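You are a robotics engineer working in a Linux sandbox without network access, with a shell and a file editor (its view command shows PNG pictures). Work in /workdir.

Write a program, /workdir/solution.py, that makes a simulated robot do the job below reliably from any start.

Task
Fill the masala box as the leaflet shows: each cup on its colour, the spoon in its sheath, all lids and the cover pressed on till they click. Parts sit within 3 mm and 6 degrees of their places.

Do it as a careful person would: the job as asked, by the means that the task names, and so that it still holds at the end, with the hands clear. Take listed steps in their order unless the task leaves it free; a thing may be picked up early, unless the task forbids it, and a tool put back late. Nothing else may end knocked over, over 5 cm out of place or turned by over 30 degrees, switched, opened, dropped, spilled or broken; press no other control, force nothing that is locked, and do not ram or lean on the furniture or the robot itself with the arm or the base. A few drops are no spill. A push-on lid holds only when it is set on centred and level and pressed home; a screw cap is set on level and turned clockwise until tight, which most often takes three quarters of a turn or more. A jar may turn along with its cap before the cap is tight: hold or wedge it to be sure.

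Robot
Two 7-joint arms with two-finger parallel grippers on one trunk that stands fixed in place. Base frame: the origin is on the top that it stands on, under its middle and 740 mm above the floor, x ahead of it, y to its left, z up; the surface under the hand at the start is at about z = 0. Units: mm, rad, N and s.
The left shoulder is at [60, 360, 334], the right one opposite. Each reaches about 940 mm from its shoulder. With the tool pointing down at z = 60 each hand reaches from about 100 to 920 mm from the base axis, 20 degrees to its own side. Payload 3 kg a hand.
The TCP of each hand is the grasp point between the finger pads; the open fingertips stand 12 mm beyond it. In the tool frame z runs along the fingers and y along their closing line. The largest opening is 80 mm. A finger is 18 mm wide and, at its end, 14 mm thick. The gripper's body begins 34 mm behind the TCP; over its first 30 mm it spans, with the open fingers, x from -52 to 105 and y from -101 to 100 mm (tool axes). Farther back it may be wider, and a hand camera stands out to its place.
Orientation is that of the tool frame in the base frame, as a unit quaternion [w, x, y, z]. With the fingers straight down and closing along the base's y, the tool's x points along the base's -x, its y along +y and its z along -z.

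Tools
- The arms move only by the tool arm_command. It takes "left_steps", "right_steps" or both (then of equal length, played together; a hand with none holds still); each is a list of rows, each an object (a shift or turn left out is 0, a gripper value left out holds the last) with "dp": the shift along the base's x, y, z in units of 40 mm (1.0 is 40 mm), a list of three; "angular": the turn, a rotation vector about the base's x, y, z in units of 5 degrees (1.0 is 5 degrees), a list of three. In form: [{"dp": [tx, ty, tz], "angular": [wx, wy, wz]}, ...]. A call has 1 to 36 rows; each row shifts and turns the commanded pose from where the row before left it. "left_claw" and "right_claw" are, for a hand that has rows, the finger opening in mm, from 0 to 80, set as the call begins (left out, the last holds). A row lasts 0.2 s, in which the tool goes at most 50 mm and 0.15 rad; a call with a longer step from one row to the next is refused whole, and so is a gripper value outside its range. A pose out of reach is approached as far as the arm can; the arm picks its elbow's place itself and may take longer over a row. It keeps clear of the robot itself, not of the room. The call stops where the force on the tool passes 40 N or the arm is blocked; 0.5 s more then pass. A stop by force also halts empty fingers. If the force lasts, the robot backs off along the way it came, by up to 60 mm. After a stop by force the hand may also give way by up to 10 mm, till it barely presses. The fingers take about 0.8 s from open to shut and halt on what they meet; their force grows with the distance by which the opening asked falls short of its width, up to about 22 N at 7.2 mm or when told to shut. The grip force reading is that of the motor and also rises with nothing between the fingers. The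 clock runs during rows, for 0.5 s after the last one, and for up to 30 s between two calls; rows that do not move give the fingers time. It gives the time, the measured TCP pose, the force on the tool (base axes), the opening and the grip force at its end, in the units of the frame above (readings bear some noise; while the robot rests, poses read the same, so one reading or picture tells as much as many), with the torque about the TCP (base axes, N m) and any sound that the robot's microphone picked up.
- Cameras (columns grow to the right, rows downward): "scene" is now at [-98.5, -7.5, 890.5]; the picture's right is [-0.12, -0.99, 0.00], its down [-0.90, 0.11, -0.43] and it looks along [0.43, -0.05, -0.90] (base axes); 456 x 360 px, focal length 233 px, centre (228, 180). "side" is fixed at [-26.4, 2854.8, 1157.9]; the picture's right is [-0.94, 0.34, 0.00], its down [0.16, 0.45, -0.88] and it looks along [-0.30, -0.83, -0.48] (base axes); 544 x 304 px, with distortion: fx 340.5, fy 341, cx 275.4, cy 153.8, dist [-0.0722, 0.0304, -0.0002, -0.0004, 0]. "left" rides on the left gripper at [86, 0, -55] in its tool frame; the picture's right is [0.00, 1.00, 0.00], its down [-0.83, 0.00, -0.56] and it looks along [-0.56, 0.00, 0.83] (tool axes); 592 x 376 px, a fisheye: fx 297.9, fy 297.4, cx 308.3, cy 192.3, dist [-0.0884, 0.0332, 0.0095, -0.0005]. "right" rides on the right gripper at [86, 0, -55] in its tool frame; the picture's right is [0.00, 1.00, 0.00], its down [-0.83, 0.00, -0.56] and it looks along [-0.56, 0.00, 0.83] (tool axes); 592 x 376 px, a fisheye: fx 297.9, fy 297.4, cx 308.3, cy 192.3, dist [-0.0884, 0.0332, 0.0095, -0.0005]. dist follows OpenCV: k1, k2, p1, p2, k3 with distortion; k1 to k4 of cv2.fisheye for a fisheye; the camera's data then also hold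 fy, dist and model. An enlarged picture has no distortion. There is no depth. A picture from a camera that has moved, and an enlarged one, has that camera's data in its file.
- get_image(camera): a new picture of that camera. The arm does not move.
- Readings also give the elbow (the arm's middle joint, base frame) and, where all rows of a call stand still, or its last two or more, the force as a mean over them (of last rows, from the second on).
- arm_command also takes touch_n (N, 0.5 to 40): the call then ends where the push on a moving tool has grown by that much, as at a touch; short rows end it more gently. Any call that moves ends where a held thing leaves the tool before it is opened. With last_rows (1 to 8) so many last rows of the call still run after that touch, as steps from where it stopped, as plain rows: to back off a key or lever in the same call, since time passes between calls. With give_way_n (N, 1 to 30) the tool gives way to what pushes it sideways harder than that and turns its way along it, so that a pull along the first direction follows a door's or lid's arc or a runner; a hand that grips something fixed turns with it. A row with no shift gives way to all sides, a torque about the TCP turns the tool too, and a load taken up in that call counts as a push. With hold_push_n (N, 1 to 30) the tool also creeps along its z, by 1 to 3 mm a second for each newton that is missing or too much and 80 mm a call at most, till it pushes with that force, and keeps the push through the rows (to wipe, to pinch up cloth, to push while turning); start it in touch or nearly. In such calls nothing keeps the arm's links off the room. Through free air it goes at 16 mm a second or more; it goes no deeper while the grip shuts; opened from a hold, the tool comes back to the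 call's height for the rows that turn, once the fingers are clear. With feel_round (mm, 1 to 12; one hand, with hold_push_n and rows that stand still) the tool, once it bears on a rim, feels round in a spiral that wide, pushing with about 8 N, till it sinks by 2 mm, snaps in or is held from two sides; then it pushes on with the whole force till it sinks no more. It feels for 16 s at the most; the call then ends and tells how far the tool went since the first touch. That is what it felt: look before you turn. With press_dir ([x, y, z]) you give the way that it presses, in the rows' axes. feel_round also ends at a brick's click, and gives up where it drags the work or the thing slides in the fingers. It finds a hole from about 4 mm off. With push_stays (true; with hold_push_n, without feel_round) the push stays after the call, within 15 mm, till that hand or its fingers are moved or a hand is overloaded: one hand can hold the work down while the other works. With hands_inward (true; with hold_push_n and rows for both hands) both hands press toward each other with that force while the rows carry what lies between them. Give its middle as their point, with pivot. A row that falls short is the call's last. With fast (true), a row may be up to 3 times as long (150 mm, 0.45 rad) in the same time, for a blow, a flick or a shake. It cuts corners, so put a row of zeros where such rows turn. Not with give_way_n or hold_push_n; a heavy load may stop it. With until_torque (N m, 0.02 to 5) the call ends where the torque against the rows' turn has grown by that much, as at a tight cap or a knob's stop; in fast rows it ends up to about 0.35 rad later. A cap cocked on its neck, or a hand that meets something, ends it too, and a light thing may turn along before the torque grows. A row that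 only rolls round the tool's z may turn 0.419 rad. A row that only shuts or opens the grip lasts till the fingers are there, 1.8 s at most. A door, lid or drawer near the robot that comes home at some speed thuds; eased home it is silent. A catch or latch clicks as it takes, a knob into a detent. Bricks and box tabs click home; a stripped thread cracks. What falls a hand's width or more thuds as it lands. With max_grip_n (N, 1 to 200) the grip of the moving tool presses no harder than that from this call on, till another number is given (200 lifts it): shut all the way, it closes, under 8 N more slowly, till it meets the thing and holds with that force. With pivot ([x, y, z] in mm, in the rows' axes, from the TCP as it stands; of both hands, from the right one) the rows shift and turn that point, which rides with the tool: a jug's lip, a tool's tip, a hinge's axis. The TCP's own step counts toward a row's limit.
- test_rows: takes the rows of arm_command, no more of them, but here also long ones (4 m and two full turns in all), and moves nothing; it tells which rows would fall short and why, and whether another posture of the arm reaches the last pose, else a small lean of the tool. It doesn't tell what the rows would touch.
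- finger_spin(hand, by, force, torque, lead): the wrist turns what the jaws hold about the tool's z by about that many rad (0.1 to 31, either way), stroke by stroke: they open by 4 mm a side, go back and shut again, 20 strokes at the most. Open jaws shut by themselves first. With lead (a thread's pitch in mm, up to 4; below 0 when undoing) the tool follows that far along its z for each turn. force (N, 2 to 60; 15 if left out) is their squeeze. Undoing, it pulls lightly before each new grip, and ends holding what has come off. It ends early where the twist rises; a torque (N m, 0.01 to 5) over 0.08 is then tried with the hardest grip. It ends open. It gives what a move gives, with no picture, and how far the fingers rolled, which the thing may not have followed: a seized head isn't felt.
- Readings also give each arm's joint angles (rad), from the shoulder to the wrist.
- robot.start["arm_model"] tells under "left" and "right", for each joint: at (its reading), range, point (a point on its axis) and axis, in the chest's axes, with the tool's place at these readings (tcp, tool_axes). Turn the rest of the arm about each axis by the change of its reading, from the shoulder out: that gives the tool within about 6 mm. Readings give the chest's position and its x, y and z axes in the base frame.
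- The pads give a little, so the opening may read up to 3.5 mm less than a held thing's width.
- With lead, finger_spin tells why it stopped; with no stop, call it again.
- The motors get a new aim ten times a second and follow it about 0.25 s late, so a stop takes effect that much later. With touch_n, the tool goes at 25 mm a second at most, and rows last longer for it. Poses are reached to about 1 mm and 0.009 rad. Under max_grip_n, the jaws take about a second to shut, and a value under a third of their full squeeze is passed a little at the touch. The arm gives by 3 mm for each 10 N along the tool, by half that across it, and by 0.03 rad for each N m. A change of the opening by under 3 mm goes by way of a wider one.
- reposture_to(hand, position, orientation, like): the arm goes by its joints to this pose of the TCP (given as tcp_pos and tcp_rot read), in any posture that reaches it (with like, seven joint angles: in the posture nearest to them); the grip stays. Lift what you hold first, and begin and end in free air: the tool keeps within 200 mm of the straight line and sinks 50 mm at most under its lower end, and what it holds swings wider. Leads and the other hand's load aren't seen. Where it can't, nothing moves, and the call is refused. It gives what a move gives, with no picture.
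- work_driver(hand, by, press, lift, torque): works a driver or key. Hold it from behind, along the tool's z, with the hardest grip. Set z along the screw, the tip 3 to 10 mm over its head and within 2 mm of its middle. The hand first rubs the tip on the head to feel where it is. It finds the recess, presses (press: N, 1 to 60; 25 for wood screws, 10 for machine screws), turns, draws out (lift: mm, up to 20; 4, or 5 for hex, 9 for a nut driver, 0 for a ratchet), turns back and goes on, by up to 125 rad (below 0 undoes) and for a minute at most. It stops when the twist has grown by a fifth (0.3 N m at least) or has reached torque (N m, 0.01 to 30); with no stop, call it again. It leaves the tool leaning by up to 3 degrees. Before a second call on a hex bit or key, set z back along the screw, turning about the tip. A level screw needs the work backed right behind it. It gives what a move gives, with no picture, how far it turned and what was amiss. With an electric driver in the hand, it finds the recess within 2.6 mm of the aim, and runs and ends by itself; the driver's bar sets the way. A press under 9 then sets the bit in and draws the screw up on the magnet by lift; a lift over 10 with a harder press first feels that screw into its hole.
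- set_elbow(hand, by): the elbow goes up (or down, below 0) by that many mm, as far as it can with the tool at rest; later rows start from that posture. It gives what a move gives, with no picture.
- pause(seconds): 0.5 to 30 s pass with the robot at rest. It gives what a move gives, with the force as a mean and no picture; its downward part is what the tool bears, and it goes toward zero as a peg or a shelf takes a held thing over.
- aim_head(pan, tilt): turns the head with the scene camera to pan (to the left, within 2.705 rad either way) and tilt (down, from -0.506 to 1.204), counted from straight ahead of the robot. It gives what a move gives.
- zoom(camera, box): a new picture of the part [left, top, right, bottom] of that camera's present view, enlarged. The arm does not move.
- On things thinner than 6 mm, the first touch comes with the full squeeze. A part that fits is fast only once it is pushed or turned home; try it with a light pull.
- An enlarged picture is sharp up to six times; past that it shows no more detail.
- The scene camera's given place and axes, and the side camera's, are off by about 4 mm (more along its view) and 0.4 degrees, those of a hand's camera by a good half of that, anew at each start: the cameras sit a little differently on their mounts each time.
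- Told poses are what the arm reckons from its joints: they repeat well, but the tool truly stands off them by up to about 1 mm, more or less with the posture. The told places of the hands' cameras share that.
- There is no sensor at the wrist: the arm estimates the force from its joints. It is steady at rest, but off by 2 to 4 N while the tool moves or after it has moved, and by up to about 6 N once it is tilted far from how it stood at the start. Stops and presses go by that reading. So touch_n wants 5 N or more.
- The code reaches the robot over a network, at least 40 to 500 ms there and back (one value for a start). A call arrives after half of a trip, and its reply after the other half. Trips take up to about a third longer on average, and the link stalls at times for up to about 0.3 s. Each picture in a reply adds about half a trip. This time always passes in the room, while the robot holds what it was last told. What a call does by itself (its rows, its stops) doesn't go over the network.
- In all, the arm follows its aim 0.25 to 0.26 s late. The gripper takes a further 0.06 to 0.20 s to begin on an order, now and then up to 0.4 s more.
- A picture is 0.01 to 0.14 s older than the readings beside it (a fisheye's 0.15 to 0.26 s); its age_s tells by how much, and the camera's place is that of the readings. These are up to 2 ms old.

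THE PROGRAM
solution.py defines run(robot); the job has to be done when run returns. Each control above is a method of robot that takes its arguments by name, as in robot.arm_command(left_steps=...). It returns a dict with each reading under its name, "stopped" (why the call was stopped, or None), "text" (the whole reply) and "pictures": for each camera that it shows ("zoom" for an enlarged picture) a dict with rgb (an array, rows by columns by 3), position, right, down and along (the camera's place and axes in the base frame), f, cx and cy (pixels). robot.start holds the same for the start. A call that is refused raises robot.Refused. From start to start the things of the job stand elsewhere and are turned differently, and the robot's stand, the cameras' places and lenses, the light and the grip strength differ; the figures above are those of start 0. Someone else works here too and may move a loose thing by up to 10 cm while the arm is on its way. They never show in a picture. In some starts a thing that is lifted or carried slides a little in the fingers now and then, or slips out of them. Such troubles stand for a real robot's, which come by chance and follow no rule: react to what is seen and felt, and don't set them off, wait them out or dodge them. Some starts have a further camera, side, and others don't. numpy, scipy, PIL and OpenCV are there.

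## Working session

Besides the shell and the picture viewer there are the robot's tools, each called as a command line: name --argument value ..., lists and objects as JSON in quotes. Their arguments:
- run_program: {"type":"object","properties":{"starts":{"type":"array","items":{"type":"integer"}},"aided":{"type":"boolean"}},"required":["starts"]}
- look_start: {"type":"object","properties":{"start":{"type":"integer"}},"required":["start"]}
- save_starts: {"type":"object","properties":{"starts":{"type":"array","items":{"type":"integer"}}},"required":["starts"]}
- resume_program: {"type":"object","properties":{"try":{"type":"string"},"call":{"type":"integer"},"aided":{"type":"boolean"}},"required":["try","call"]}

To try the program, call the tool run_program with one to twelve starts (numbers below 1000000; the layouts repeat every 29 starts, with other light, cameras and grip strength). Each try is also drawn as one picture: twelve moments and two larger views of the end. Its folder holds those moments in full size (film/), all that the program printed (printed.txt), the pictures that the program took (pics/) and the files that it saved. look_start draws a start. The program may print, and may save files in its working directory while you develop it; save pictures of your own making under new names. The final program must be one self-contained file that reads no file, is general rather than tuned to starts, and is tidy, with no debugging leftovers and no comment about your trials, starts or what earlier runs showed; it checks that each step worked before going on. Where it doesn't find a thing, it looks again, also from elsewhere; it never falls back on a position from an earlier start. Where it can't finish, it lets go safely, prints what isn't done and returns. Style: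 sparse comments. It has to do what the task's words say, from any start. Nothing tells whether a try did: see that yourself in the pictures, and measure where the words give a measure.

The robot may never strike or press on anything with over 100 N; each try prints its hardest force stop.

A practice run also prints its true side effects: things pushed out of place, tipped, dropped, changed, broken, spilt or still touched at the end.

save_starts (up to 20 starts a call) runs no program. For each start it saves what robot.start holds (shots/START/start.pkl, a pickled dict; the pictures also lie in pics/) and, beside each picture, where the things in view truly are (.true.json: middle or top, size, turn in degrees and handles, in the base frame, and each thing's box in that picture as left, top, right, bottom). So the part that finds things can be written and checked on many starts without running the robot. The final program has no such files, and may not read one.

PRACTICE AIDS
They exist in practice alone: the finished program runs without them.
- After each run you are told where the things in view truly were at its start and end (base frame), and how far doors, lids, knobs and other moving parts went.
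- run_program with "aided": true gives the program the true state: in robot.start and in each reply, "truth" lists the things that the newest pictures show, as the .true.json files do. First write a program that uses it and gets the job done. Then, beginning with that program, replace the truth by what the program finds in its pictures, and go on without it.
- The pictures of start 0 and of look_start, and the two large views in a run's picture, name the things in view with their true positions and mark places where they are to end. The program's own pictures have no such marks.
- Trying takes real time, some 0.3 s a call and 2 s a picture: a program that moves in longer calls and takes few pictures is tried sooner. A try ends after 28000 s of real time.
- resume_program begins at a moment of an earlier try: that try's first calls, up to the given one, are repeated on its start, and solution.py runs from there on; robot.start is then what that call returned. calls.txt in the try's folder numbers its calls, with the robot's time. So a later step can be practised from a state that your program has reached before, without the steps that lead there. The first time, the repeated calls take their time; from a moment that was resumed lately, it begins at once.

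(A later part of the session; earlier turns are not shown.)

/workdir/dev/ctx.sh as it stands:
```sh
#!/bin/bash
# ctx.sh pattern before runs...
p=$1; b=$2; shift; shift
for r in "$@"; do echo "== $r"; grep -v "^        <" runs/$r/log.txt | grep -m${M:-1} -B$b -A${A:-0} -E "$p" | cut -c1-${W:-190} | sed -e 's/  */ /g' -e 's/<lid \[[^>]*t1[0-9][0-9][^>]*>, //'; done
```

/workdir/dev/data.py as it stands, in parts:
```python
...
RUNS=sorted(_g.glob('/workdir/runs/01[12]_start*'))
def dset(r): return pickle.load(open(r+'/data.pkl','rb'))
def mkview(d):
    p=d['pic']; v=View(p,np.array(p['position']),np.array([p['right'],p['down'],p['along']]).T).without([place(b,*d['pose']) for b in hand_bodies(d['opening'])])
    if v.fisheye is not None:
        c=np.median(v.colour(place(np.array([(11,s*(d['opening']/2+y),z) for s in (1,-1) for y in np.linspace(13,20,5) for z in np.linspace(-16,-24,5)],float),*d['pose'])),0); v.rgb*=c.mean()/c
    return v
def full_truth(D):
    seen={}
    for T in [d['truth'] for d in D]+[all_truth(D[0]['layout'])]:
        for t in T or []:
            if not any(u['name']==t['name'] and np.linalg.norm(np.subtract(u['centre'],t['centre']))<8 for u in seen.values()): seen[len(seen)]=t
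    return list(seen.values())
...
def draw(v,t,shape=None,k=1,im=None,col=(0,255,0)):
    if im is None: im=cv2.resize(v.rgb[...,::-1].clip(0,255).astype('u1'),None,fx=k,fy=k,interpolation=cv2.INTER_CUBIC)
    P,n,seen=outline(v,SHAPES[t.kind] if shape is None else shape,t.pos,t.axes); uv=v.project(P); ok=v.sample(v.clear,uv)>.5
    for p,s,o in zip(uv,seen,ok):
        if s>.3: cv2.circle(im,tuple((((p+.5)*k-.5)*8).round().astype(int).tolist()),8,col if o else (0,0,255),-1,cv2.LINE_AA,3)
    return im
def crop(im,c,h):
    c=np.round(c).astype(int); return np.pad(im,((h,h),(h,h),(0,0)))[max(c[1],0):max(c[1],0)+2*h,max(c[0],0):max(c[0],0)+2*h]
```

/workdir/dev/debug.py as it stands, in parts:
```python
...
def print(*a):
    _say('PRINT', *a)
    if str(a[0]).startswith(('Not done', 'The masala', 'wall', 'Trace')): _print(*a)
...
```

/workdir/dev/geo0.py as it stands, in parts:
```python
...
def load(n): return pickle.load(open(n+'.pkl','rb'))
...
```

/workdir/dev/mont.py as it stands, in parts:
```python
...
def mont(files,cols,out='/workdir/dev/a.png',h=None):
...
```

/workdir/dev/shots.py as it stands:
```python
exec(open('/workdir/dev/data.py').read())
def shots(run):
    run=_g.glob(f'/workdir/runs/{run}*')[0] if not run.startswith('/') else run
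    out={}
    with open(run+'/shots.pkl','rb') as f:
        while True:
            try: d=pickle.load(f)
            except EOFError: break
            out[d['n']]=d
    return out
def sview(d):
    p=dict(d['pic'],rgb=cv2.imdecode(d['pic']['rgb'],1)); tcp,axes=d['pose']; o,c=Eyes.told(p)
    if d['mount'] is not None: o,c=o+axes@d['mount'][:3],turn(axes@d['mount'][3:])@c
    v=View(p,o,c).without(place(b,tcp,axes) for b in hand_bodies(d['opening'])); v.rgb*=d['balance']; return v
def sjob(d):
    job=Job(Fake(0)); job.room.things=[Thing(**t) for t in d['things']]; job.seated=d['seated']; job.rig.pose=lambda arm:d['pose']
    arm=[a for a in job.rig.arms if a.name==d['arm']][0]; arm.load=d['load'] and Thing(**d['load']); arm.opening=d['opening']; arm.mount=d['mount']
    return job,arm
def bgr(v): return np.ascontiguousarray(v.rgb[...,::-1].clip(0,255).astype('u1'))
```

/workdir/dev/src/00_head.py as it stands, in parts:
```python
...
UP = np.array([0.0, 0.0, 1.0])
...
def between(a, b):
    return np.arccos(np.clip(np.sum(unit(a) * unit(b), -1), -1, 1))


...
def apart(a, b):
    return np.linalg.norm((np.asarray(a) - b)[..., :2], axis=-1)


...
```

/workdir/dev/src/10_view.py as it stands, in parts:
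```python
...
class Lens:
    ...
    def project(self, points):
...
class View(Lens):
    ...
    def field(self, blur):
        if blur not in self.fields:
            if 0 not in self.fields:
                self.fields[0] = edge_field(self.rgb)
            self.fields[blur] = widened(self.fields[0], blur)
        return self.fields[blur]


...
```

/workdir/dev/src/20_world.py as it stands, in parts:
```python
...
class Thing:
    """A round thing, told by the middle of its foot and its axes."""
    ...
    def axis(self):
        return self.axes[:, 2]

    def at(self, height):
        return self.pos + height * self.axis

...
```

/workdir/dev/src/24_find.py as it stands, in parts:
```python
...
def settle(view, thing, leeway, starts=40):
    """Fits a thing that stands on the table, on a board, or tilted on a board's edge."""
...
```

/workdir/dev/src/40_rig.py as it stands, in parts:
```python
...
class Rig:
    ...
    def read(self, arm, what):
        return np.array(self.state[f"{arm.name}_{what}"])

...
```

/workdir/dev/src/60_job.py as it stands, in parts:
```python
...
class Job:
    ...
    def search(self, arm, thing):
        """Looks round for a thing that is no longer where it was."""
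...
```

```bash
cd /workdir; for s in 0 1 7 27 11 15; do echo == $s; grep -E "measure -> <box" runs/014_start$s/log.txt | sed -E 's/\] +measure -> <box / /; s/ +/ /g' | awk '{printf "%s | ", $0} END {print ""}' | sed -E 's/t0.0 //g; s/tilt 0 //g' | cut -c1-1300; done; M=1 A=2 W=200 dev/ctx.sh "did not click" 16 014_start22
```

```text
== 0
[ 69 130 [401.6 -47.2 0.3] y7.6 s0.68> err [ 0.6 -1.2 0.3] yaw 8.0 | [ 99 177 [400.4 -45.9 -0.3] y7.4 s0.70> err [-0.6 0.1 -0.3] yaw 8.0 | [136 247 [402.1 -47. -0.2] y7.4 s0.87> err [ 1.1 -1. -0.2] yaw 8.0 | [169 308 [402.1 -46.7 -0.3] y7.6 s0.85> err [ 1.1 -0.7 -0.3] yaw 8.0 | [297 551 [400.9 -45.9 0.4] y7.6 s0.92> err [-0.1 0.1 0.4] yaw 8.0 | [327 614 [402.1 -47. -0.6] y7.5 s0.85> err [ 1.1 -1. -0.6] yaw 8.0 | [372 698 [402. -46.9 -0.2] y7.4 s0.85> err [ 1. -0.9 -0.2] yaw 8.0 | [376 702 [402.1 -47.1 -0.5] y7.3 s0.84> err [ 1.1 -1.1 -0.5] yaw 8.0 | [429 807 [400.9 -46.2 -0. ] y7.5 s0.90> err [-0.1 -0.2 -0. ] yaw 8.0 | [449 862 [399.2 -48.4 -0.1] y8.7 s0.64> err [ 0.2 -0.4 -0.1] yaw 9.0 | 
== 1
[ 71 112 [ 399.4 -150.3 -0.4] y-10.5 s0.70> err [ 0.4 -0.3 -0.4] yaw -11.0 | [ 97 148 [ 399.8 -151.7 -0.3] y-10.6 s0.68> err [-0.2 -1.7 -0.3] yaw -11.0 | [203 318 [ 396.9 -150.3 0.3] y-17.1 s0.86> err [-1.1 -0.3 0.3] yaw -17.0 | [231 364 [ 397.4 -149.6 -0.4] y-17.3 s0.90> err [-0.6 0.4 -0.4] yaw -17.0 | [258 409 [ 396.9 -149.5 -0.3] y-17.6 s0.90> err [-1.1 0.5 -0.3] yaw -17.0 | [320 526 [ 396.6 -148.4 0.2] y-19.4 s0.91> err [-0.4 -0.4 0.2] yaw -19.0 | 
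== 7
[ 70 114 [340.5 -49. 0.2] y-178.5 s0.68> err [1.5 0. 0.2] yaw 181.0 | [114 174 [339.8 -48.5 0.3] y-178.6 s0.68> err [0.8 0.5 0.3] yaw 181.0 | [147 241 [337.4 -47.5 0.4] y179.3 s0.91> err [-1.6 0.5 0.4] yaw 180.0 | [176 294 [339.4 -48.7 0.2] y179.9 s0.89> err [ 0.4 -0.7 0.2] yaw 180.0 | [214 362 [338. -47.9 -0.2] y179.1 s0.83> err [ 1. 0.1 -0.2] yaw 179.0 | [242 410 [336.2 -46.3 -0.1] y178.9 s0.88> err [-0.8 1.7 -0.1] yaw 179.0 | [271 458 [337.9 -48. -0.4] y178.9 s0.86> err [ 0.9 0. -0.4] yaw 179.0 | [317 532 [337.7 -47.6 0.2] y178.9 s0.90> err [0.7 0.4 0.2] yaw 179.0 | [338 567 [335.9 -46.5 -0.5] y178.5 s0.68> err [-1.1 1.5 -0.5] yaw 179.0 | 
== 27
[ 72 139 [ 325.7 -190.5 0.3] y-2.8 s0.79> err [-0.3 0.5 0.3] yaw -3.0 | [102 192 [ 327.9 -190.5 -0.1] y-2.9 s0.64> err [ 1.9 0.5 -0.1] yaw -3.0 | [132 248 [ 326. -190.2 -0. ] y-2.8 s0.89> err [ 0. 0.8 -0. ] yaw -3.0 | [163 309 [ 326.5 -192.3 -0.4] y-2.7 s0.90> err [ 0.5 -1.3 -0.4] yaw -3.0 | [198 391 [ 327.5 -188.5 -0.1] y-4.5 s0.91> err [-0.5 0.5 -0.1] yaw -4.0 | [244 497 [ 325.7 -188.1 -0.3] y-5.6 s0.84> err [-0.3 0.9 -0.3] yaw -6.0 | 
== 11
[ 71 142 [214.8 -19.7 0.1] y88.1 s0.68> err [0.8 0.3 0.1] yaw 88.0 | [ 99 193 [213.8 -18.9 0.1] y88.1 s0.68> err [-0.2 1.1 0.1] yaw 88.0 | [147 282 [213.2 -19.2 -0.3] y87.9 s0.87> err [-0.8 0.8 -0.3] yaw 88.0 | [152 290 [213.1 -19.4 -0.2] y88.0 s0.90> err [-0.9 0.6 -0.2] yaw 88.0 | [184 352 [213.3 -19.2 -0.3] y88.0 s0.86> err [-0.7 0.8 -0.3] yaw 88.0 | [219 428 [214.7 -19.3 0.2] y87.9 s0.89> err [0.7 0.7 0.2] yaw 88.0 | [246 484 [214.4 -18.6 0.2] y87.9 s0.88> err [0.4 1.4 0.2] yaw 88.0 | [296 579 [212.9 -19.8 -0.1] y88.4 s0.92> err [-1.1 0.2 -0.1] yaw 88.0 | [341 666 [213. -19.3 0.4] y88.2 s0.90> err [-1. 0.7 0.4] yaw 88.0 | [361 708 [215. -19. 0.] y88.0 s0.66> err [1. 1. 0.] yaw 88.0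 | 
== 15
[ 75 124 [ 335.3 -257. -0.4] y105.2 s0.70> err [ 1.3 -1. -0.4] yaw 105.0 | [101 162 [ 336.7 -255.5 -0.5] y105.1 s0.71> err [ 2.7 0.5 -0.5] yaw 105.0 | [127 205 [ 335.3 -256.3 -0.4] y105.1 s0.93> err [ 0.3 -0.3 -0.4] yaw 105.0 | [155 252 [ 335.7 -256.1 0.1] y105.3 s0.93> err [ 0.7 -0.1 0.1] yaw 105.0 | [203 334 [ 335.1 -256.7 -0.2] y105.2 s0.89> err [ 0.1 -0.7 -0.2] yaw 105.0 | [235 386 [ 333.8 -255.8 -0.5] y104.9 s0.89> err [-1.2 0.2 -0.5] yaw 105.0 | [265 439 [ 335.7 -256.9 -0.3] y105.4 s0.90> err [ 0.7 -0.9 -0.3] yaw 105.0 | [311 515 [ 334.9 -256.3 -0.1] y105.3 s0.88> err [-0.1 -0.3 -0.1] yaw 105.0 | [331 548 [ 334.2 -256.2 0. ] y105.2 s0.64> err [-0.8 -0.2 0. ] yaw 105.0 | 
== 014_start22
[ 90 157] measure -> <cup salt [445.6 -99.4 8. ] t18.8 s0.61> err [-1.3 -1.4 -0.5] tilt 22
[ 94 160] measure_load -> None [-5.7 -0.1 25.5] ax [14.6 -0.4] s0.72 err [-1.3 -2. 0.3] tilt 19
[ 94 160] measure -> <cup salt [448.9 -97.8 4.5] t17.5 s0.65> err [ 0.3 0.9 -3.8] tilt 22
[ 96 165] ! arm_command stopped in row 8 (left hand): TOUCH; the comma []
[ 96 165] lower -> 7.4 way [ 444.5 -113.1 58.3] lean 9 yaw 40 off [-0.1 -2.5 7. ] F [ 1.4 -1.9 1.1]
[ 97 168] ! {'hold_push_n': 12, 'press_dir': [0.08883965888396823, 0.28655419107126656, -0.95393616693617]} [] [[444.5, -115.4, 64.6]]
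[102 172] measure_load -> None [-5.3 -0.3 25.9] ax [12.6 -1.5] s0.71 err [-0.9 -1.7 0.1] tilt 16
[102 172] measure -> <cup salt [ 446.6 -103.5 5.7] t14.4 s0.66> err [-0.1 -1.1 -2.4] tilt 20
[104 178] ! arm_command stopped in row 11 (left hand): TOUCH; the comm []
[104 178] lower -> 4.3 way [ 444.2 -116.4 60.5] lean 8 yaw 42 off [ 0.7 -0.9 4.2] F [-0.1 -1.6 1.8]
[105 180] ! {'hold_push_n': 12, 'press_dir': [0.04041630147138699, 0.24621647717031325, -0.9683718133781128]} [] [[445.2, -118.2, 63.8]]
[110 185] measure_load -> None [-5.6 0.1 25.8] ax [12.8 -1.7] s0.73 err [-0.8 -1.2 -0. ] tilt 15
[110 185] measure -> <cup salt [ 447.6 -104.6 5.6] t12.7 s0.64> err [-0.2 -1.6 -2.3] tilt 19
[112 190] ! arm_command stopped in row 11 (left hand): TOUCH; the comm []
[112 190] lower -> 5.0 way [ 445. -116. 60.7] lean 7 yaw 41 off [ 0.5 -1.6 4.8] F [-0.2 0.6 5.5]
[113 192] ! {'hold_push_n': 12, 'press_dir': [0.04276613831765594, 0.2159143093798767, -0.9754753038485424]} [] [[445.8, -117.1, 64.9]]
[114 194] PRINT salt cup capped and seated: the lid did not click
[114 194] clear_hands ()
[114 194] put_down (left)
```

```bash
cd /workdir; cat dev/collect.py; cat dev/t17.py; cat dev/mont.py; python - <<'E'
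exec(open('/workdir/dev/data.py').read())
D=dset(RUNS[3]); print(len(D),[ (d.get('tag') or d.get('name') or d.keys()) for d in D][:60]); print(D[-1]['truth'][:2])
E
```

```text
exec(open('/workdir/dev/core.py').read())
CAM=np.array([86,0,-55.])
def outlooks(point,dist,pitches=(24,12),sight=24):
    s=np.array([-np.sin(np.radians(sight)),0,np.cos(np.radians(sight))]); out=[]
    for k,p in enumerate(pitches):
        for yaw in np.radians(np.arange(-180,180,20)):
            axes=tool_down(yaw,np.radians(p)); t=point-axes@(dist*s+CAM)
            out.append(Approach(axes,t,t,0.5*k))
    return out
def run(robot):
    s=which_start(robot); rig=Rig(robot,Room()); T0=time.time(); L,R=rig.arms; D=[]
    def rec(tag,arm,r,cam,**k): D.append(dict(tag=tag,arm=arm.name,pic=r['pictures'][cam],truth=r.get('truth'),pose=rig.pose(arm),opening=arm.opening,layout=s,**k))
    def snap(tag,arm,**k): r=robot.get_image(camera=arm.name); rec(tag,arm,r,arm.name,**k); return r['pictures'][arm.name]
    def zoom(tag,arm,c,h,**k):
        c=np.clip(c,h,[592-h,376-h]); r=robot.zoom(camera=arm.name,box=[float(c[0]-h),float(c[1]-h),float(c[0]+h),float(c[1]+h)]); rec(tag,arm,r,'zoom',**k)
    def proj(p,X):
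        X=X-p['position']; x,y,z=X@p['right'],X@p['down'],X@p['along']; r=np.hypot(x,y); t=np.arctan2(r,z); d=t*(1-.088*t*t)/r
        return np.array([p['f']*x*d+p['cx'],p['f']*y*d+p['cy']])
    TT=all_truth(s); TH=truth_things(TT); rnd=np.random.default_rng(s)
    tilted=[t for t in TH if any(u['tilt']>8 and np.allclose(u['centre'][:2],t.pos[:2]) for u in TT)]
    def close(arm,things):
        for t in things:
            try:
                if t.kind in('cup','lid','spoon'):
                    top=t.at({'cup':54,'lid':24,'spoon':50}[t.kind]); ap=[Approach(tool_down(y,np.radians(p)),top+90*UP,top+90*UP,k) for y in np.radians(np.arange(-180,180,20)) for k,p in enumerate((0,15,30,45,-25))]
                    h=110
                else:
                    ap=[Approach(tool_down(y),t.pos+165*UP,t.pos+165*UP) for y in np.radians(np.arange(-180,180,20))]; h=188
                for a in ap: a.end=a.start
                rig.go(arm,ap); p=snap('near',arm,thing=(t.kind,t.pos,t.spice)); zoom('zoom',arm,proj(p,t.at(20)),h,thing=(t.kind,t.pos,t.spice))
                if t.kind=='box':
                    p0,a0=arm.aim
                    for d in (-1.2,1.2):
                        rig.slide(arm,p0,rot(2,d)@a0); rig.slide(arm,p0,rot(2,d)@a0); zoom('roll',arm,proj(p,t.at(20)),h,thing=(t.kind,t.pos,t.spice))
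            except Trouble as e: print('close',t.kind,t.pos,e)
    for arm,pts in ((R,[(500,-150),(250,-150),(250,-400),(250,-620),(500,-620),(500,-400)]),(L,[(500,350),(250,350),(250,100),(500,100)])):
        rig.room=Room()
        for x,y in pts:
            try: rig.go(arm,outlooks(np.array([x,y,0.]),350))
            except Trouble as e: print('survey',x,y,e); continue
            snap('survey',arm,aim=(x,y))
        rig.room=truth_room(s); rig.grip(arm,32)
        if arm is R: close(R,[t for t in TH if t.kind=='cover']+[t for t in tilted if t.pos[1]<-250][:1]); park(rig,R)
        else:
            pick=[t for t in tilted if t.pos[1]>-200 and t.kind=='cup'][:2]+[t for t in tilted if t.pos[1]>-200 and t.kind=='lid'][:1]
            rest=[t for t in TH if t not in tilted and t.pos[1]>-200]
            cups=[t for t in rest if t.kind=='cup']; lids=[t for t in rest if t.kind=='lid']
            sp=Thing('spoon',np.array([252-50*(s==27),145+OFFS.get(s,-100),12.]))
            close(L,pick+[cups[rnd.integers(len(cups))]]+lids[:1]+[sp]+[t for t in TH if t.kind=='box'])
    pickle.dump(D,open('data.pkl','wb')); print(len(D),time.time()-T0)
exec(open('/workdir/dev/data.py').read())
ims=[]; ROOMS={}
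for r in RUNS[:int(sys.argv[1])] if len(sys.argv)>1 else RUNS:
    D=dset(r); T=full_truth(D); TH=truth_things(T); t0=time.time()
    V=[mkview(d) for d in D if d['tag']=='survey']
    B=[(v,t) for v in V for t in boxes(v,())]; box=best_of(B,150)
    C=[(v,t) for v in V for t in covers(v)]; cov=best_of(C,150)
    sm=[t for t in best_of([(v,t) for v in V for t in small_things(v,('cup','lid'))],45) if apart(t.pos,box[0].pos)>110]
    cups=name_cups([t for t in sm if t.kind=='cup'],list(SEATS)); lids=[t for t in sm if t.kind=='lid']
    H=[(v,t) for v in V for t in holders(v)]; hol=[h for h in best_of(H,30) if all(t.gap(h.at(10))>0 for t in box[:1]+cups+lids)]
    room=Room(box[:1]+cov[:1]+cups+lids+hol[:1]); map_room(V,room); ROOMS[D[0]['layout']]=room
    def err(t):
        c=[u for u in TH if u.kind==t.kind.replace('holder','spoon') and u.spice==t.spice]
        return round(min(apart(u.pos,t.at(SIZE[t.kind][1]/2)) for u in c)) if c else -1
    tb=[t for t in TH if t.kind=='box'][0]
    print(r[-3:],'box',len(B),[(err(t),round(t.score,2),round(np.degrees(between(t.axes[:,0],tb.axes[:,0])),1)) for t in box],'cov',len(C),[(err(t),round(t.score,2)) for t in cov],'hol',len(H),[(err(t),round(t.score,2)) for t in hol],'cups',sum(t.kind=='cup' for t in sm),[err(t) for t in cups],'%.2f'%max(tint_gap(t.tint,t.spice) for t in cups),'lids',[err(t) for t in lids],'%.2f'%min(t.score for t in sm),room.right_wall,room.back_wall,np.array(room.leaflet),OFFS.get(D[0]['layout'],-100),'%.0fs'%(time.time()-t0))
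    im=cv2.cvtColor((room.floor[::-1,::-1,2]*20).astype('u1'),cv2.COLOR_GRAY2BGR); f=lambda p:(int((620-p[1])/5),int((800-p[0])/5))
    for t in room.things: cv2.circle(im,f(t.pos),int(SIZE[t.kind][0]/5),(0,255,0) if t.kind=='cup' else (255,128,0))
    cv2.rectangle(im,f((room.leaflet[0],room.leaflet[1])),f((800,room.leaflet[2])),(0,0,255)); cv2.rectangle(im,f((0,room.right_wall)),f((room.back_wall,700)),(0,255,255)); ims.append(np.pad(im,((0,4),(0,4),(0,0)),constant_values=128))
mont(ims,4); pickle.dump({k:dict(vars(r),things=[vars(t) for t in r.things]) for k,r in ROOMS.items()},open('/workdir/dev/rooms.pkl','wb'))
import sys,cv2,numpy as np
def mont(files,cols,out='/workdir/dev/a.png',h=None):
    z=[cv2.imread(f) if isinstance(f,str) else f for f in files]
    if h: z=[cv2.resize(a,None,fx=h/a.shape[0],fy=h/a.shape[0],interpolation=cv2.INTER_AREA) for a in z]
    rows=[]
    for i in range(0,len(z),cols):
        r=z[i:i+cols];H=max(a.shape[0] for a in r)
        rows.append(np.hstack([np.pad(a,((0,H-a.shape[0]),(0,0),(0,0))) for a in r]))
    W=max(r.shape[1] for r in rows)
    cv2.imwrite(out,np.vstack([np.pad(r,((0,0),(0,W-r.shape[1]),(0,0))) for r in rows]))
if __name__=='__main__':
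    mont([f if f.endswith('.png') else f+'.png' for f in sys.argv[3:]],int(sys.argv[2]),'/workdir/dev/'+sys.argv[1]+'.png')
26 ['survey', 'survey', 'survey', 'survey', 'survey', 'survey', 'near', 'zoom', 'survey', 'survey', 'survey', 'survey', 'near', 'zoom', 'near', 'zoom', 'near', 'zoom', 'near', 'zoom', 'near', 'zoom', 'near', 'zoom', 'roll', 'roll']
[{'name': 'masala box', 'centre': [349.0, -155.0, 33.0], 'size': [201.0, 201.0, 66.0], 'yaw': -171.0, 'tilt': 0, 'foot_top_z': [0.0, 66.0]}, {'name': 'salt cup', 'centre': [387.0, 74.0, 31.0], 'size': [53.0, 53.0, 37.0], 'yaw': 81.0, 'tilt': 0, 'foot_top_z': [12.0, 49.0]}]
```

```bash
cd /workdir; cat > dev/t24.py <<'E'
exec(open('/workdir/dev/shots.py').read())
rows=[];ims=[]
for run in sorted(_g.glob('/workdir/runs/014_*')):
    S=shots(run); log=open(run+'/log.txt').read().split('\n')
    for i,l in enumerate(log):
        if 'measure -> <cup' in l:
            n=int(l[1:].split()[0]); d=S[n]; v=sview(d); job,arm=sjob(d)
            import re
            spice=l.split('<cup ')[1].split()[0]; t=float(re.search(r' t([\d.]+) ',l).group(1)); tt=float(l.split('tilt')[1]); sc=float(re.search(r' s([\d.]+)>',l).group(1))
            err=np.array(l.split('err [')[1].split(']')[0].split(),float)
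            pitch=np.degrees(np.arctan2(arm.load.axis[0],-arm.load.axis[2])) if arm.load else -99
            rows.append((round(pitch/15)*15,tt,t,sc,*err,run[-7:],n,spice))
for p in sorted(set(r[0] for r in rows)):
    R=[r for r in rows if r[0]==p]
    print('pitch',p,len(R))
    print('  flat :',' '.join(f'{r[2]:.0f}' for r in R if r[1]<1))
    print('  tilt :',' '.join(f'{r[2]:.0f}/{r[1]:.0f}({r[6]:+.1f}{r[9][:2]})' for r in R if r[1]>=1))
E
python dev/t24.py
```

```text
pitch 0 6
  flat : 0 0 0 0 0 0
  tilt : 
pitch 15 57
  flat : 0 7 0 0 0 0 0 0 0 0 0 0 0 0 0 0 0 0 0 0 0 0 25 0 0 0 0 0 0 0 0 0 0 0 0 0 0 4 0 0 0 0 0
  tilt : 18/18(-1.7co) 30/28(-0.3pe) 19/19(+0.6ca) 19/22(-0.5sa) 18/22(-3.8sa) 14/20(-2.4sa) 13/19(-2.3sa) 12/19(-0.2sa) 14/18(-0.3sa) 18/19(-0.1pe) 20/19(+0.0pe) 18/18(+1.1pe) 17/18(+1.2pe) 26/25(-0.1tu)
pitch 30 39
  flat : 21 0 10 27 0 8 0 6 0 6 0 4 14 0 0 6 21 0 6 0 10 0 0
  tilt : 16/17(+0.2ch) 17/17(+0.3ch) 19/17(+0.0ch) 17/17(-0.0ch) 10/17(+0.6ch) 16/17(-1.7ch) 22/17(-0.7ch) 18/18(+0.6pe) 22/18(+1.5pe) 25/18(+0.2pe) 17/18(+1.9pe) 12/16(+1.1ch) 20/25(-0.1tu) 25/25(+0.4tu) 35/25(+2.2tu) 34/25(-2.3tu)
pitch 45 13
  flat : 0 0 0 0 0 0 0 0 44 0 0 0 0
  tilt : 
```

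```bash
cd /workdir; cat > dev/t25.py <<'E'
exec(open('/workdir/dev/data.py').read())
rows=[]; rnd=np.random.default_rng(0)
for r in RUNS:
    D=dset(r); T=full_truth(D)
    for d in D:
        if d['tag']=='zoom' and d['thing'][0]=='cup':
            v=mkview(d); u=min((u for u in T if u['name'].endswith(' cup')),key=lambda u:apart(u['centre'],d['thing'][1]))
            f=settle(v,Thing('cup',np.array(u['centre'])-18.5*UP+rnd.normal(size=3)*3),10)
            rows.append((np.degrees(between(v.origin-f.at(36),f.axis)),np.degrees(f.tilt),u['tilt'],f.score,f.at(18.5)-u['centre'],u['name'],r[-3:]))
for r in sorted(rows,key=lambda r:r[0]): print('obl %2.0f tilt %4.1f/%2d s%.2f'%r[:4],*r[4:])
E
python dev/t25.py
```

```text
obl 10 tilt 16.5/ 0 s0.70 [ 4.67 -4.16  4.62] pepper cup 137
obl 14 tilt  0.0/ 0 s0.75 [-0.04 -1.32 -0.71] coriander cup 120
obl 18 tilt 16.9/17 s0.88 [-3.    0.64  1.27] chilli cup 117
obl 19 tilt 17.4/18 s0.76 [ 1.45  2.28 -1.64] pepper cup 119
obl 20 tilt  0.0/ 0 s0.59 [ -0.28  -2.57 -12.57] fenugreek cup 116
obl 20 tilt 16.8/16 s0.86 [-0.85 -2.57 -0.77] chilli cup 120
obl 20 tilt 19.8/19 s0.80 [-0.87 -0.97 -1.5 ] pepper cup 143
obl 23 tilt 17.1/22 s0.39 [-0.33  3.8  -2.39] salt cup 138
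obl 23 tilt 22.3/22 s0.84 [ 0.58  0.22 -0.37] cardamom cup 140
obl 24 tilt 18.6/19 s0.84 [-0.77  2.62 -0.88] coriander cup 122
obl 27 tilt  0.0/ 0 s0.82 [-2.45 -1.58 -0.43] pepper cup 117
obl 27 tilt 16.2/16 s0.82 [ 1.17  0.06 -1.06] coriander cup 140
obl 27 tilt  0.0/ 0 s0.72 [-1.41  2.58 -0.74] turmeric cup 122
obl 28 tilt  0.0/ 0 s0.84 [-0.7  -0.53 -0.5 ] fenugreek cup 118
obl 28 tilt  0.0/ 0 s0.81 [ 2.47  0.75 -0.67] fenugreek cup 119
obl 28 tilt  0.0/ 0 s0.70 [ 0.62  0.46 -0.74] coriander cup 126
obl 28 tilt  0.0/ 0 s0.72 [-1.07 -0.76 -0.74] salt cup 143
obl 28 tilt  0.0/ 0 s0.55 [ 0.09 -1.43 -0.74] salt cup 127
obl 28 tilt  0.0/ 0 s0.85 [ 0.31  0.3  -0.74] turmeric cup 140
obl 28 tilt  0.0/ 0 s0.64 [-2.57 -1.29 -0.28] salt cup 130
obl 28 tilt  0.0/ 0 s0.82 [-0.48 -3.36 -0.38] pepper cup 125
obl 28 tilt  0.0/ 0 s0.79 [ 2.35 -1.03 -0.26] cardamom cup 138
obl 44 tilt 19.1/19 s0.81 [ 0.16 -1.41  1.13] coriander cup 118
obl 45 tilt 18.2/18 s0.80 [2.91 1.54 0.25] cardamom cup 119
obl 46 tilt 18.4/18 s0.82 [ 0.16 -0.69 -4.61] coriander cup 116
obl 48 tilt 20.8/21 s0.65 [ 0.34  0.24 -0.34] salt cup 126
obl 49 tilt 19.8/19 s0.83 [-1.45  3.1   0.09] cardamom cup 122
obl 51 tilt 25.7/25 s0.81 [ 0.36 -2.38  0.59] turmeric cup 120
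obl 58 tilt 28.2/28 s0.70 [-3.08 -0.36  1.88] pepper cup 130
```

```bash
cd /workdir; cat > dev/t26.py <<'E'
exec(open('/workdir/dev/data.py').read())
ims=[]; rnd=np.random.default_rng(0)
for r in RUNS:
    D=dset(r); T=full_truth(D)
    for d in D:
        if d['tag']=='zoom' and d['thing'][0]=='cup':
            v=mkview(d); u=min((u for u in T if u['name'].endswith(' cup')),key=lambda u:apart(u['centre'],d['thing'][1]))
            if (r[-3:],u['name'][:3]) not in (('138','sal'),('127','sal'),('116','fen'),('137','pep')): continue
            f=settle(v,Thing('cup',np.array(u['centre'])-18.5*UP+rnd.normal(size=3)*3),10); print(r[-3:],f.score,np.degrees(f.tilt),f.at(18.5)-u['centre'],v.rgb.shape)
            c=v.project(f.at(25)); e=np.linalg.norm(v.field(1.0),axis=-1)
            ims+=[crop(bgr,c,170) for bgr in (np.ascontiguousarray(v.rgb[...,::-1].clip(0,255).astype('u1')),draw(v,f),cv2.cvtColor((e*255).clip(0,255).astype('u1'),cv2.COLOR_GRAY2BGR))]
mont(ims,3)
E
python dev/t26.py
```

```text
116 0.5862284667606598 0.0 [ -0.28  -2.58 -12.57] (592, 592, 3)
127 0.5527132119372771 0.0 [ 0.08 -1.43 -0.74] (592, 592, 3)
137 0.6997013419779265 15.977200833082142 [ 4.46 -4.21  4.47] (592, 592, 3)
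138 0.484672855758032 29.401962892425708 [ 2.18 -0.04 -4.85] (592, 592, 3)
```

View /workdir/dev/a.png

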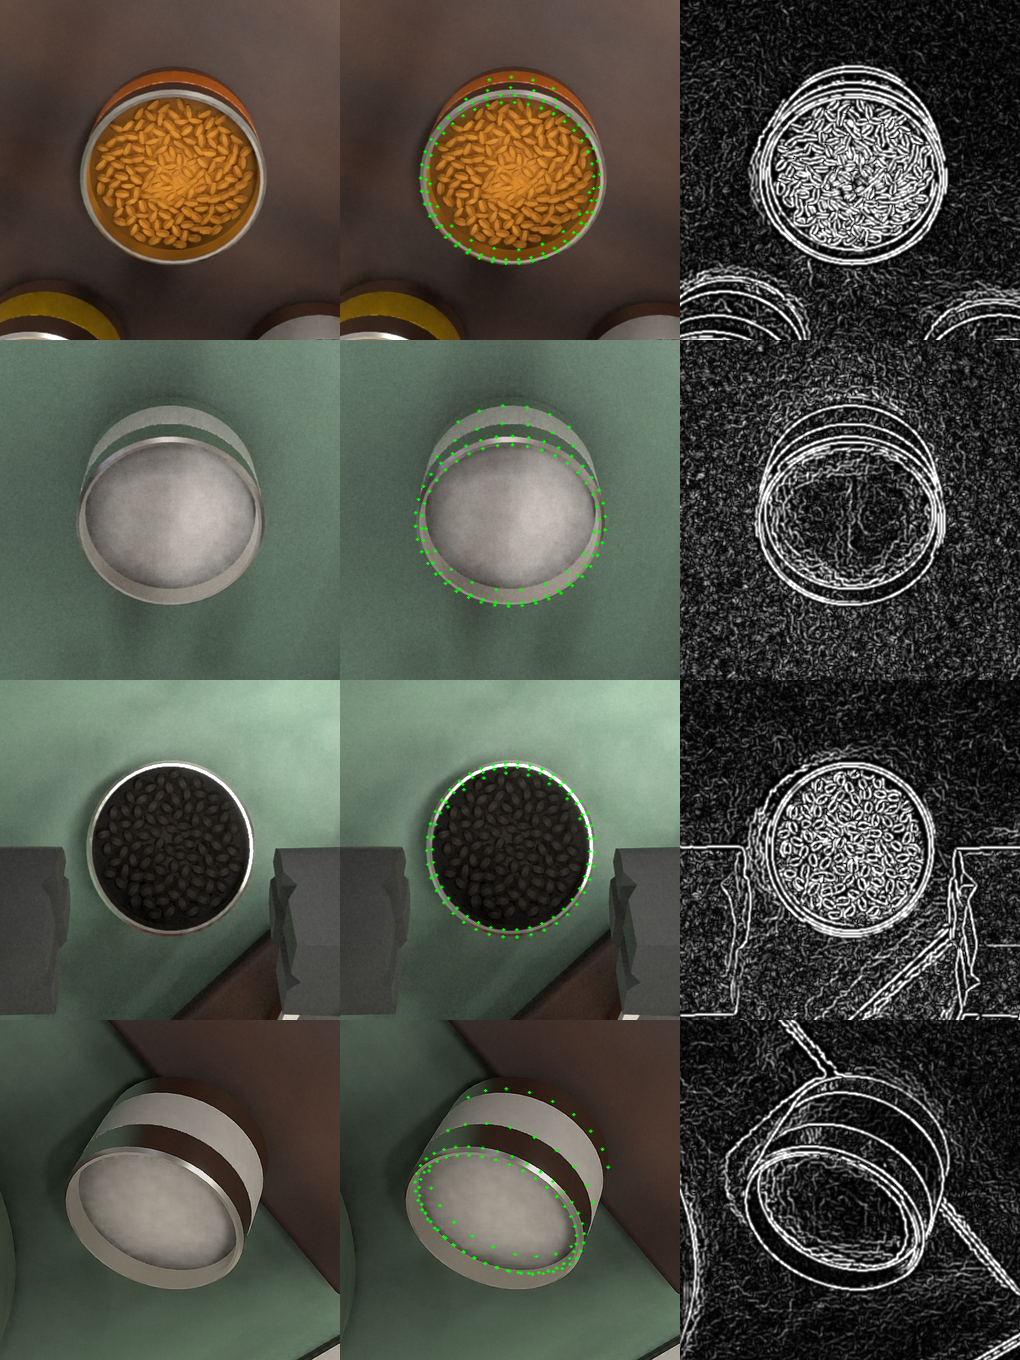

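```bash
cd /workdir; M=1 A=6 W=200 dev/ctx.sh "is taken" 9 014_start14; python - <<'E'
exec(open('/workdir/dev/shots.py').read())
for run in ('014_start1','014_start7','014_start27','014_start0'):
    S=shots(run); last=None
    for n,d in S.items():
        b=[t for t in d['truth'] or [] if t['name']=='masala box']
        if b:
            k=(tuple(b[0]['centre']),b[0]['yaw'])
            if k!=last: print(run,'between',last and ln,n,k)
            last=k; ln=n
E
```

```text
== 014_start14
[303 470] press_on (left, B<cup coriander [483.3 142.1 3.9] t4.4 s0.84>, 12)
[309 477] measure_load -> None [-20.7 -0.2 18.6] ax [45.8 -0.3] s0.54 err [-0.8 1.6 -1. ] tilt 4
[309 477] measure -> <cup coriander [482.2 139.6 11.9] t0.0 s0.82> err [-0.8 1.6 -0.6] tilt 0
[311 482] ! arm_command stopped in row 11 (left hand): TOUCH; the comm ['heard: snap']
[311 482] lower -> -0.3 way [483.7 137.6 69.6] lean 53 yaw -61 off [ 0.2 0.3 -0.3] F [0.6 0.8 1.2]
[312 484] put_down (left)
[316 486] measure_load -> None [-45.6 0.1 34. ] ax [47.6 0.3] s0.52 err [-0.1 -0.3 0.2] tilt 0
[316 486] measure -> None 
[316 486] search (left, <spot [340. 20. 12.] t0.0 s0.00>)
[316 486] PRINT coriander cup capped and seated: a place that was free is taken
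[316 486] clear_hands ()
[317 488] put_down (left)
[321 490] measure_load -> None [-44.5 -0.3 35.6] ax [45.7 0.1] s0.51 err [-0.4 0.4 0.2] tilt 4
[321 490] measure -> None 
[321 490] search (left, <spot [340. 20. 12.] t0.0 s0.00>)
[321 490] PRINT coriander cup capped and seated: a place that was free is taken
014_start1 between None 5 ((377.0, -273.0, 33.0), -84.0)
014_start1 between 101 107 ((377.0, -272.0, 33.0), -84.0)
014_start7 between None 4 ((339.0, -49.0, 33.0), 91.0)
014_start7 between 114 121 ((339.0, -48.0, 33.0), 90.0)
014_start7 between 176 183 ((337.0, -48.0, 33.0), 89.0)
014_start27 between None 4 ((326.0, -191.0, 33.0), -93.0)
014_start27 between 163 170 ((328.0, -189.0, 33.0), -94.0)
014_start27 between 198 205 ((326.0, -189.0, 33.0), -96.0)
014_start0 between None 4 ((401.0, -46.0, 33.0), -82.0)
014_start0 between 429 436 ((399.0, -48.0, 33.0), -81.0)
```

```bash
cd /workdir; sed -i "s#run=_g.glob(f'/workdir/runs/{run}\*')\[0\]#run=sorted(_g.glob(f'/workdir/runs/{run}*'),key=len)[0]#" dev/shots.py; python - <<'E'
exec(open('/workdir/dev/shots.py').read())
for run in ('014_start1',):
    S=shots(run); last=None
    for n,d in S.items():
        b=[t for t in d['truth'] or [] if t['name']=='masala box']
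        if b:
            k=(tuple(b[0]['centre']),b[0]['yaw'])
            if k!=last: print(run,'between',last and ln,n,k)
            last=k; ln=n
E
f(){ awk -v a=$2 -v b=$3 '{n=substr($0,2,3)+0} /^\[/ && n>=a && n<=b' runs/$1/log.txt | cut -c1-200 | sed 's/  */ /g'; echo; }; f 014_start7 114 120;  f 014_start7 176 182; f 014_start27 163 169; f 014_start27 198 204; f 014_start0 429 435; f 014_start1 97 103
python - <<'E'
exec(open('/workdir/dev/shots.py').read())
S=shots('014_start14'); mont([bgr(sview(S[316]))],1)
E
```

```text
014_start1 between None 4 ((399.0, -150.0, 33.0), -101.0)
014_start1 between 71 77 ((400.0, -150.0, 33.0), -101.0)
014_start1 between 97 104 ((398.0, -150.0, 33.0), -107.0)
014_start1 between 258 265 ((397.0, -148.0, 33.0), -109.0)
[114 174] measure_load -> None [-16.1 -1. 53.3] ax [15.5 0.1] s0.72 err [ 0.3 -0.3 1.1] tilt 0
[114 174] measure -> <box [339.8 -48.5 0.3] t0.0 y-178.6 s0.68> err [0.8 0.5 0.3] tilt 0 yaw 181.0
[116 180] ! arm_command stopped in row 21 (right hand): TOUCH; the com []
[116 180] lower -> 3.6 way [338.4 -48.6 60. ] lean 16 yaw 41 off [ 0.3 -0.5 3.6] F [ 1.3 -1.3 -0.6]
[117 198] ! {'hold_push_n': 6, 'feel_round': 3, 'press_dir': [0, 0, -1]} ['the right tool went since the first touch: [-2.3, -0.1, -1.3]'] [[336.3, -48.9, 59.5]]
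[118 199] grip -> 22.7 

[176 294] measure_load -> None [-11. -0.7 54.8] ax [11.3 1.3] s0.73 err [ 0. -0.3 1. ] tilt 4
[176 294] measure -> <box [339.4 -48.7 0.2] t0.0 y179.9 s0.89> err [ 0.4 -0.7 0.2] tilt 0 yaw 180.0
[178 300] ! arm_command stopped in row 20 (right hand): TOUCH; the com []
[178 300] lower -> 4.2 way [283.8 -17.1 60.1] lean 11 yaw -21 off [0.1 0.7 4.2] F [ 0.8 -2. 2. ]
[179 317] ! {'hold_push_n': 6, 'feel_round': 3, 'press_dir': [0, 0, -1]} ['the right tool went since the first touch: [-0.2, 0.8, -4.8]'] [[283.5, -16.0, 59.2]]
[180 319] grip -> 22.7 

[163 309] measure_load -> None [-14.7 -0.7 53.7] ax [14.4 0.2] s0.72 err [ 0.2 -0.7 1.2] tilt 1
[163 309] measure -> <box [ 326.5 -192.3 -0.4] t0.0 y-2.7 s0.90> err [ 0.5 -1.3 -0.4] tilt 0 yaw -3.0
[165 316] ! arm_command stopped in row 21 (right hand): TOUCH; the com []
[165 316] lower -> 5.0 way [ 379.9 -226.1 59.3] lean 15 yaw -23 off [0.7 0.8 5. ] F [-3.2 0.5 -1.5]
[166 333] ! {'hold_push_n': 6, 'feel_round': 3, 'press_dir': [0, 0, -1]} ['the right tool went since the first touch: [0.7, 0.9, -3.4]'] [[380.6, -224.5, 60.6]]
[167 336] grip -> 22.6 

[198 391] measure_load -> None [-13.2 0.1 54.5] ax [14.4 -0.1] s0.75 err [-0.9 1. 1. ] tilt 0
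[198 391] measure -> <box [ 327.5 -188.5 -0.1] t0.0 y-4.5 s0.91> err [-0.5 0.5 -0.1] tilt 0 yaw -4.0
[200 398] ! arm_command stopped in row 21 (left hand): TOUCH; the comm []
[200 398] lower -> 4.6 way [ 332.7 -125.6 59.9] lean 15 yaw -83 off [-0. -0.3 4.6] F [-2.2 0.5 3.9]
[201 416] ! {'hold_push_n': 6, 'feel_round': 3, 'press_dir': [0, 0, -1]} ['the left tool went since the first touch: [0.5, 1.8, -0.1]'] [[333.6, -124.3, 61.0]]
[202 418] grip -> 23.0 

[429 807] measure_load -> None [-13.2 0.5 54.6] ax [13.8 -0.4] s0.74 err [-0.3 0.1 0.1] tilt 1
[429 807] measure -> <box [400.9 -46.2 -0. ] t0.0 y7.5 s0.90> err [-0.1 -0.2 -0. ] tilt 0 yaw 8.0
[431 815] ! arm_command stopped in row 21 (left hand): TOUCH; the comm []
[431 815] lower -> 3.4 way [342. -21.9 60.1] lean 14 yaw -33 off [0.5 0.4 3.4] F [-1.5 0.7 0.8]
[432 832] ! {'hold_push_n': 6, 'feel_round': 3, 'press_dir': [0, 0, -1]} ['the left tool went since the first touch: [-1.7, -4.1, -1.5]'] [[340.7, -26.2, 59.0]]
[433 835] grip -> 23.0 

[ 97 148] measure_load -> None [ 0.2 0.1 54.2] ax [ 0.5 -0.4] s0.61 err [-0.6 -1. 1.2] tilt 0
[ 97 148] measure -> <box [ 399.8 -151.7 -0.3] t0.0 y-10.6 s0.68> err [-0.2 -1.7 -0.3] tilt 0 yaw -11.0
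[ 99 155] ! arm_command stopped in row 21 (left hand): TOUCH; the comm []
[ 99 155] lower -> 5.5 way [ 400.2 -151.1 57.8] lean 1 yaw 29 off [ 0.7 -0.1 5.5] F [1.5 1.2 1. ]
[100 173] ! {'hold_push_n': 6, 'feel_round': 3, 'press_dir': [0, 0, -1]} ['the left tool went since the first touch: [-4.0, 1.7, -4.7]'] [[396.7, -149.5, 58.6]]
[101 174] grip -> 22.8 
```

View /workdir/dev/a.png

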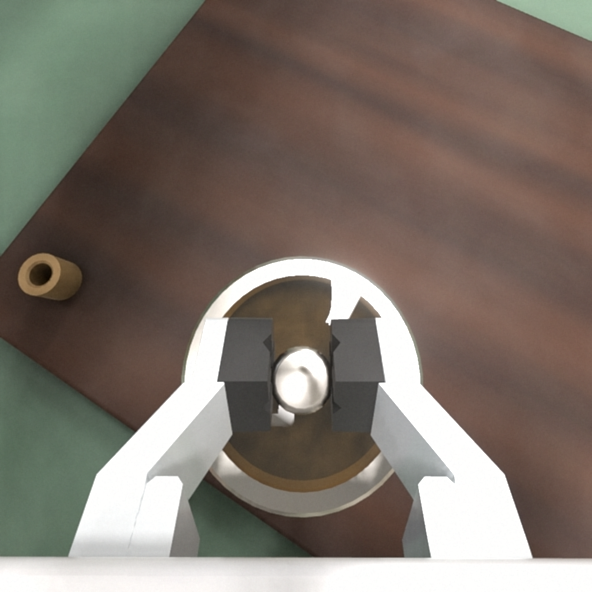

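```bash
cd /workdir; cat > dev/t27.py <<'E'
exec(open('/workdir/dev/shots.py').read())
import re
rows=[]
for run in sorted(_g.glob('/workdir/runs/014_*'))+['/workdir/runs/013_start2']:
    S=shots(run); log=open(run+'/log.txt').read().split('\n')
    for i,l in enumerate(log):
        if 'measure_load' in l and 'measure -> <box' in log[i+1] and 'err' in l:
            n=int(l[1:].split()[0]); d=S[n]
            if d['load']['kind']!='capped': continue
            g=lambda l:np.array(l.split('err [')[1].split(']')[0].split(),float)
            e=(g(l)-g(log[i+1]))@d['pose'][1]; lo=[x for x in log[i+2:i+5] if 'lower ->' in x]
            if not lo: continue
            short=float(lo[0].split('->')[1].split()[0]); ax=np.array(l.split('ax [')[1].split(']')[0].split(),float)
            rows.append((ax[0],short,*e,*(g(l)@d['pose'][1]),n,int(run.split('start')[1])))
R=np.array(rows)
for name,m in (('p0',R[:,0]<7),('p15',(R[:,0]>7)&(R[:,0]<22)),('p30',R[:,0]>22)):
    print(name,m.sum(),'hits',(R[m,1]>2.5).sum(),'mean',R[m,2:8].mean(0),'sd',R[m,2:8].std(0),'short',R[m&(R[:,1]<2.5),1].mean())
print(R[R[:,1]>2.5])
E
python dev/t27.py; grep -h "confirm ->" runs/014_*/log.txt | sed -E 's/.*None <//; s/\[[^]]*\] t/t/' | awk '{print}' | grep -E "^(spoon|cover)" | cut -c1-120;  grep -h "confirm -> None <capped" runs/014_*/log.txt | python -c "
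import sys,re,numpy as np
A=np.array([[float(re.search(r' t([\d.]+) ',l).group(1)),float(re.search(r' s([\d.]+)>',l).group(1)),*map(float,l.split('off [')[1].split(']')[0].split())] for l in sys.stdin])
print(len(A),A.mean(0),A.min(0),A.max(0))"
```

```text
spoon t1.3 y7.2 s0.63> off [-1.8 -0.4  2.6] err [-0.8 -1.3  2.9] tilt 0 yaw 7.0
cover t0.8 s0.73> off [-0.6 -0.1  0.7]
spoon t1.6 y-11.2 s0.76> off [-3.2 -0.1  4. ] err [-3.1 -0.7  3.6] tilt 0 yaw -11.0
spoon t1.2 y88.1 s0.60> off [ 0.2 -0.9  2.4] err [ 0.  -0.3  2.4] tilt 0 yaw 88.0
cover t0.9 s0.79> off [-0.  -0.6  0.8]
spoon t1.5 y5.7 s0.57> off [-1.4 -1.   3. ] err [-2.1 -0.4  2.7] tilt 0 yaw 5.0
spoon t1.3 y105.1 s0.63> off [ 0.2 -1.2  3. ] err [ 0.8 -2.   2.6] tilt 0 yaw 105.0
cover t0.2 s0.73> off [-0.4  0.   0.4]
spoon t1.0 y-0.7 s0.64> off [-1.2  0.9  1.6] err [-0.7  0.5  1.6] tilt 0 yaw -1.0
spoon t1.9 y-0.4 s0.52> off [-0.9 -1.   1.8] err [-2.1 -1.   1.5] tilt 0 yaw 0.0
cover t0.9 s0.76> off [-0.6 -0.1  0.3]
spoon t1.4 y-3.5 s0.64> off [ 0.3 -0.6  3.7] err [1.3 0.9 4. ] tilt 0 yaw -3.0
spoon t1.9 y-81.9 s0.69> off [-1.7  1.5  2.7] err [-0.6  0.8  2.8] tilt 0 yaw -83.0
spoon t1.8 y1.7 s0.56> off [ 1.1  0.3 -2.2] err [ 2.3 -1.4 -2.3] tilt 0 yaw -1.0
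spoon t1.2 y-178.5 s0.71> off [1.8 0.3 3.5] err [3.1 0.2 3.7] tilt 0 yaw 181.0
cover t0.2 s0.77> off [-0.1  0.5  1.1]
spoon t3.8 y3.1 s0.52> off [ 1.9  0.4 -0.1] err [ 0.6  1.2 -0.2] tilt 0 yaw 1.0
70 [ 0.39714286  0.785       0.11       -0.26857143  0.30857143] [ 0.    0.71 -3.3  -3.8  -0.8 ] [1.   0.86 1.6  1.4  1.1 ]Traceback (most recent call last):
  File "/workdir/dev/t27.py", line 5, in <module>
    S=shots(run); log=open(run+'/log.txt').read().split('\n')
                      ~~~~^^^^^^^^^^^^^^^^
FileNotFoundError: [Errno 2] No such file or directory: '/workdir/runs/013_start2/log.txt'
```

```bash
cd /workdir; sed -i "s#+\['/workdir/runs/013_start2'\]##" dev/t27.py; python dev/t27.py
```

```text
p0 7 hits 2 mean [ 0.21  0.56 -1.25  0.84 -0.39 -0.92] sd [0.82 1.02 0.22 0.4  0.66 0.22] short 1.2799999999999998
p15 52 hits 5 mean [ 0.31 -0.1  -0.66  0.6  -0.17 -0.59] sd [0.63 0.66 0.45 0.71 0.83 0.43] short 0.6638297872340425
p30 12 hits 0 mean [ 0.42 -0.1  -0.27  0.68 -0.41 -0.33] sd [0.42 0.51 0.62 0.5  0.63 0.52] short 0.6916666666666665
[[ 13.8    3.4    0.35   0.14  -0.01   0.32  -0.08  -0.02 429.     0.  ]
 [  0.5    5.5    0.01   0.8   -1.51   1.02  -0.58  -1.19  97.     1.  ]
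 [  0.4    5.2    0.72  -0.59  -0.89   0.77   0.61  -0.6  258.     1.  ]
 [ 14.4    5.     0.91   0.45  -1.4   -0.12  -0.56  -1.28 163.    27.  ]
 [ 14.4    4.6    0.82  -0.33  -0.91   1.33  -0.76  -0.67 198.    27.  ]
 [ 15.5    3.6    1.09  -0.27  -0.53   0.27  -0.43  -1.07 114.     7.  ]
 [ 11.3    4.2    0.71   0.24  -0.63   0.16  -0.27  -0.99 176.     7.  ]]
```

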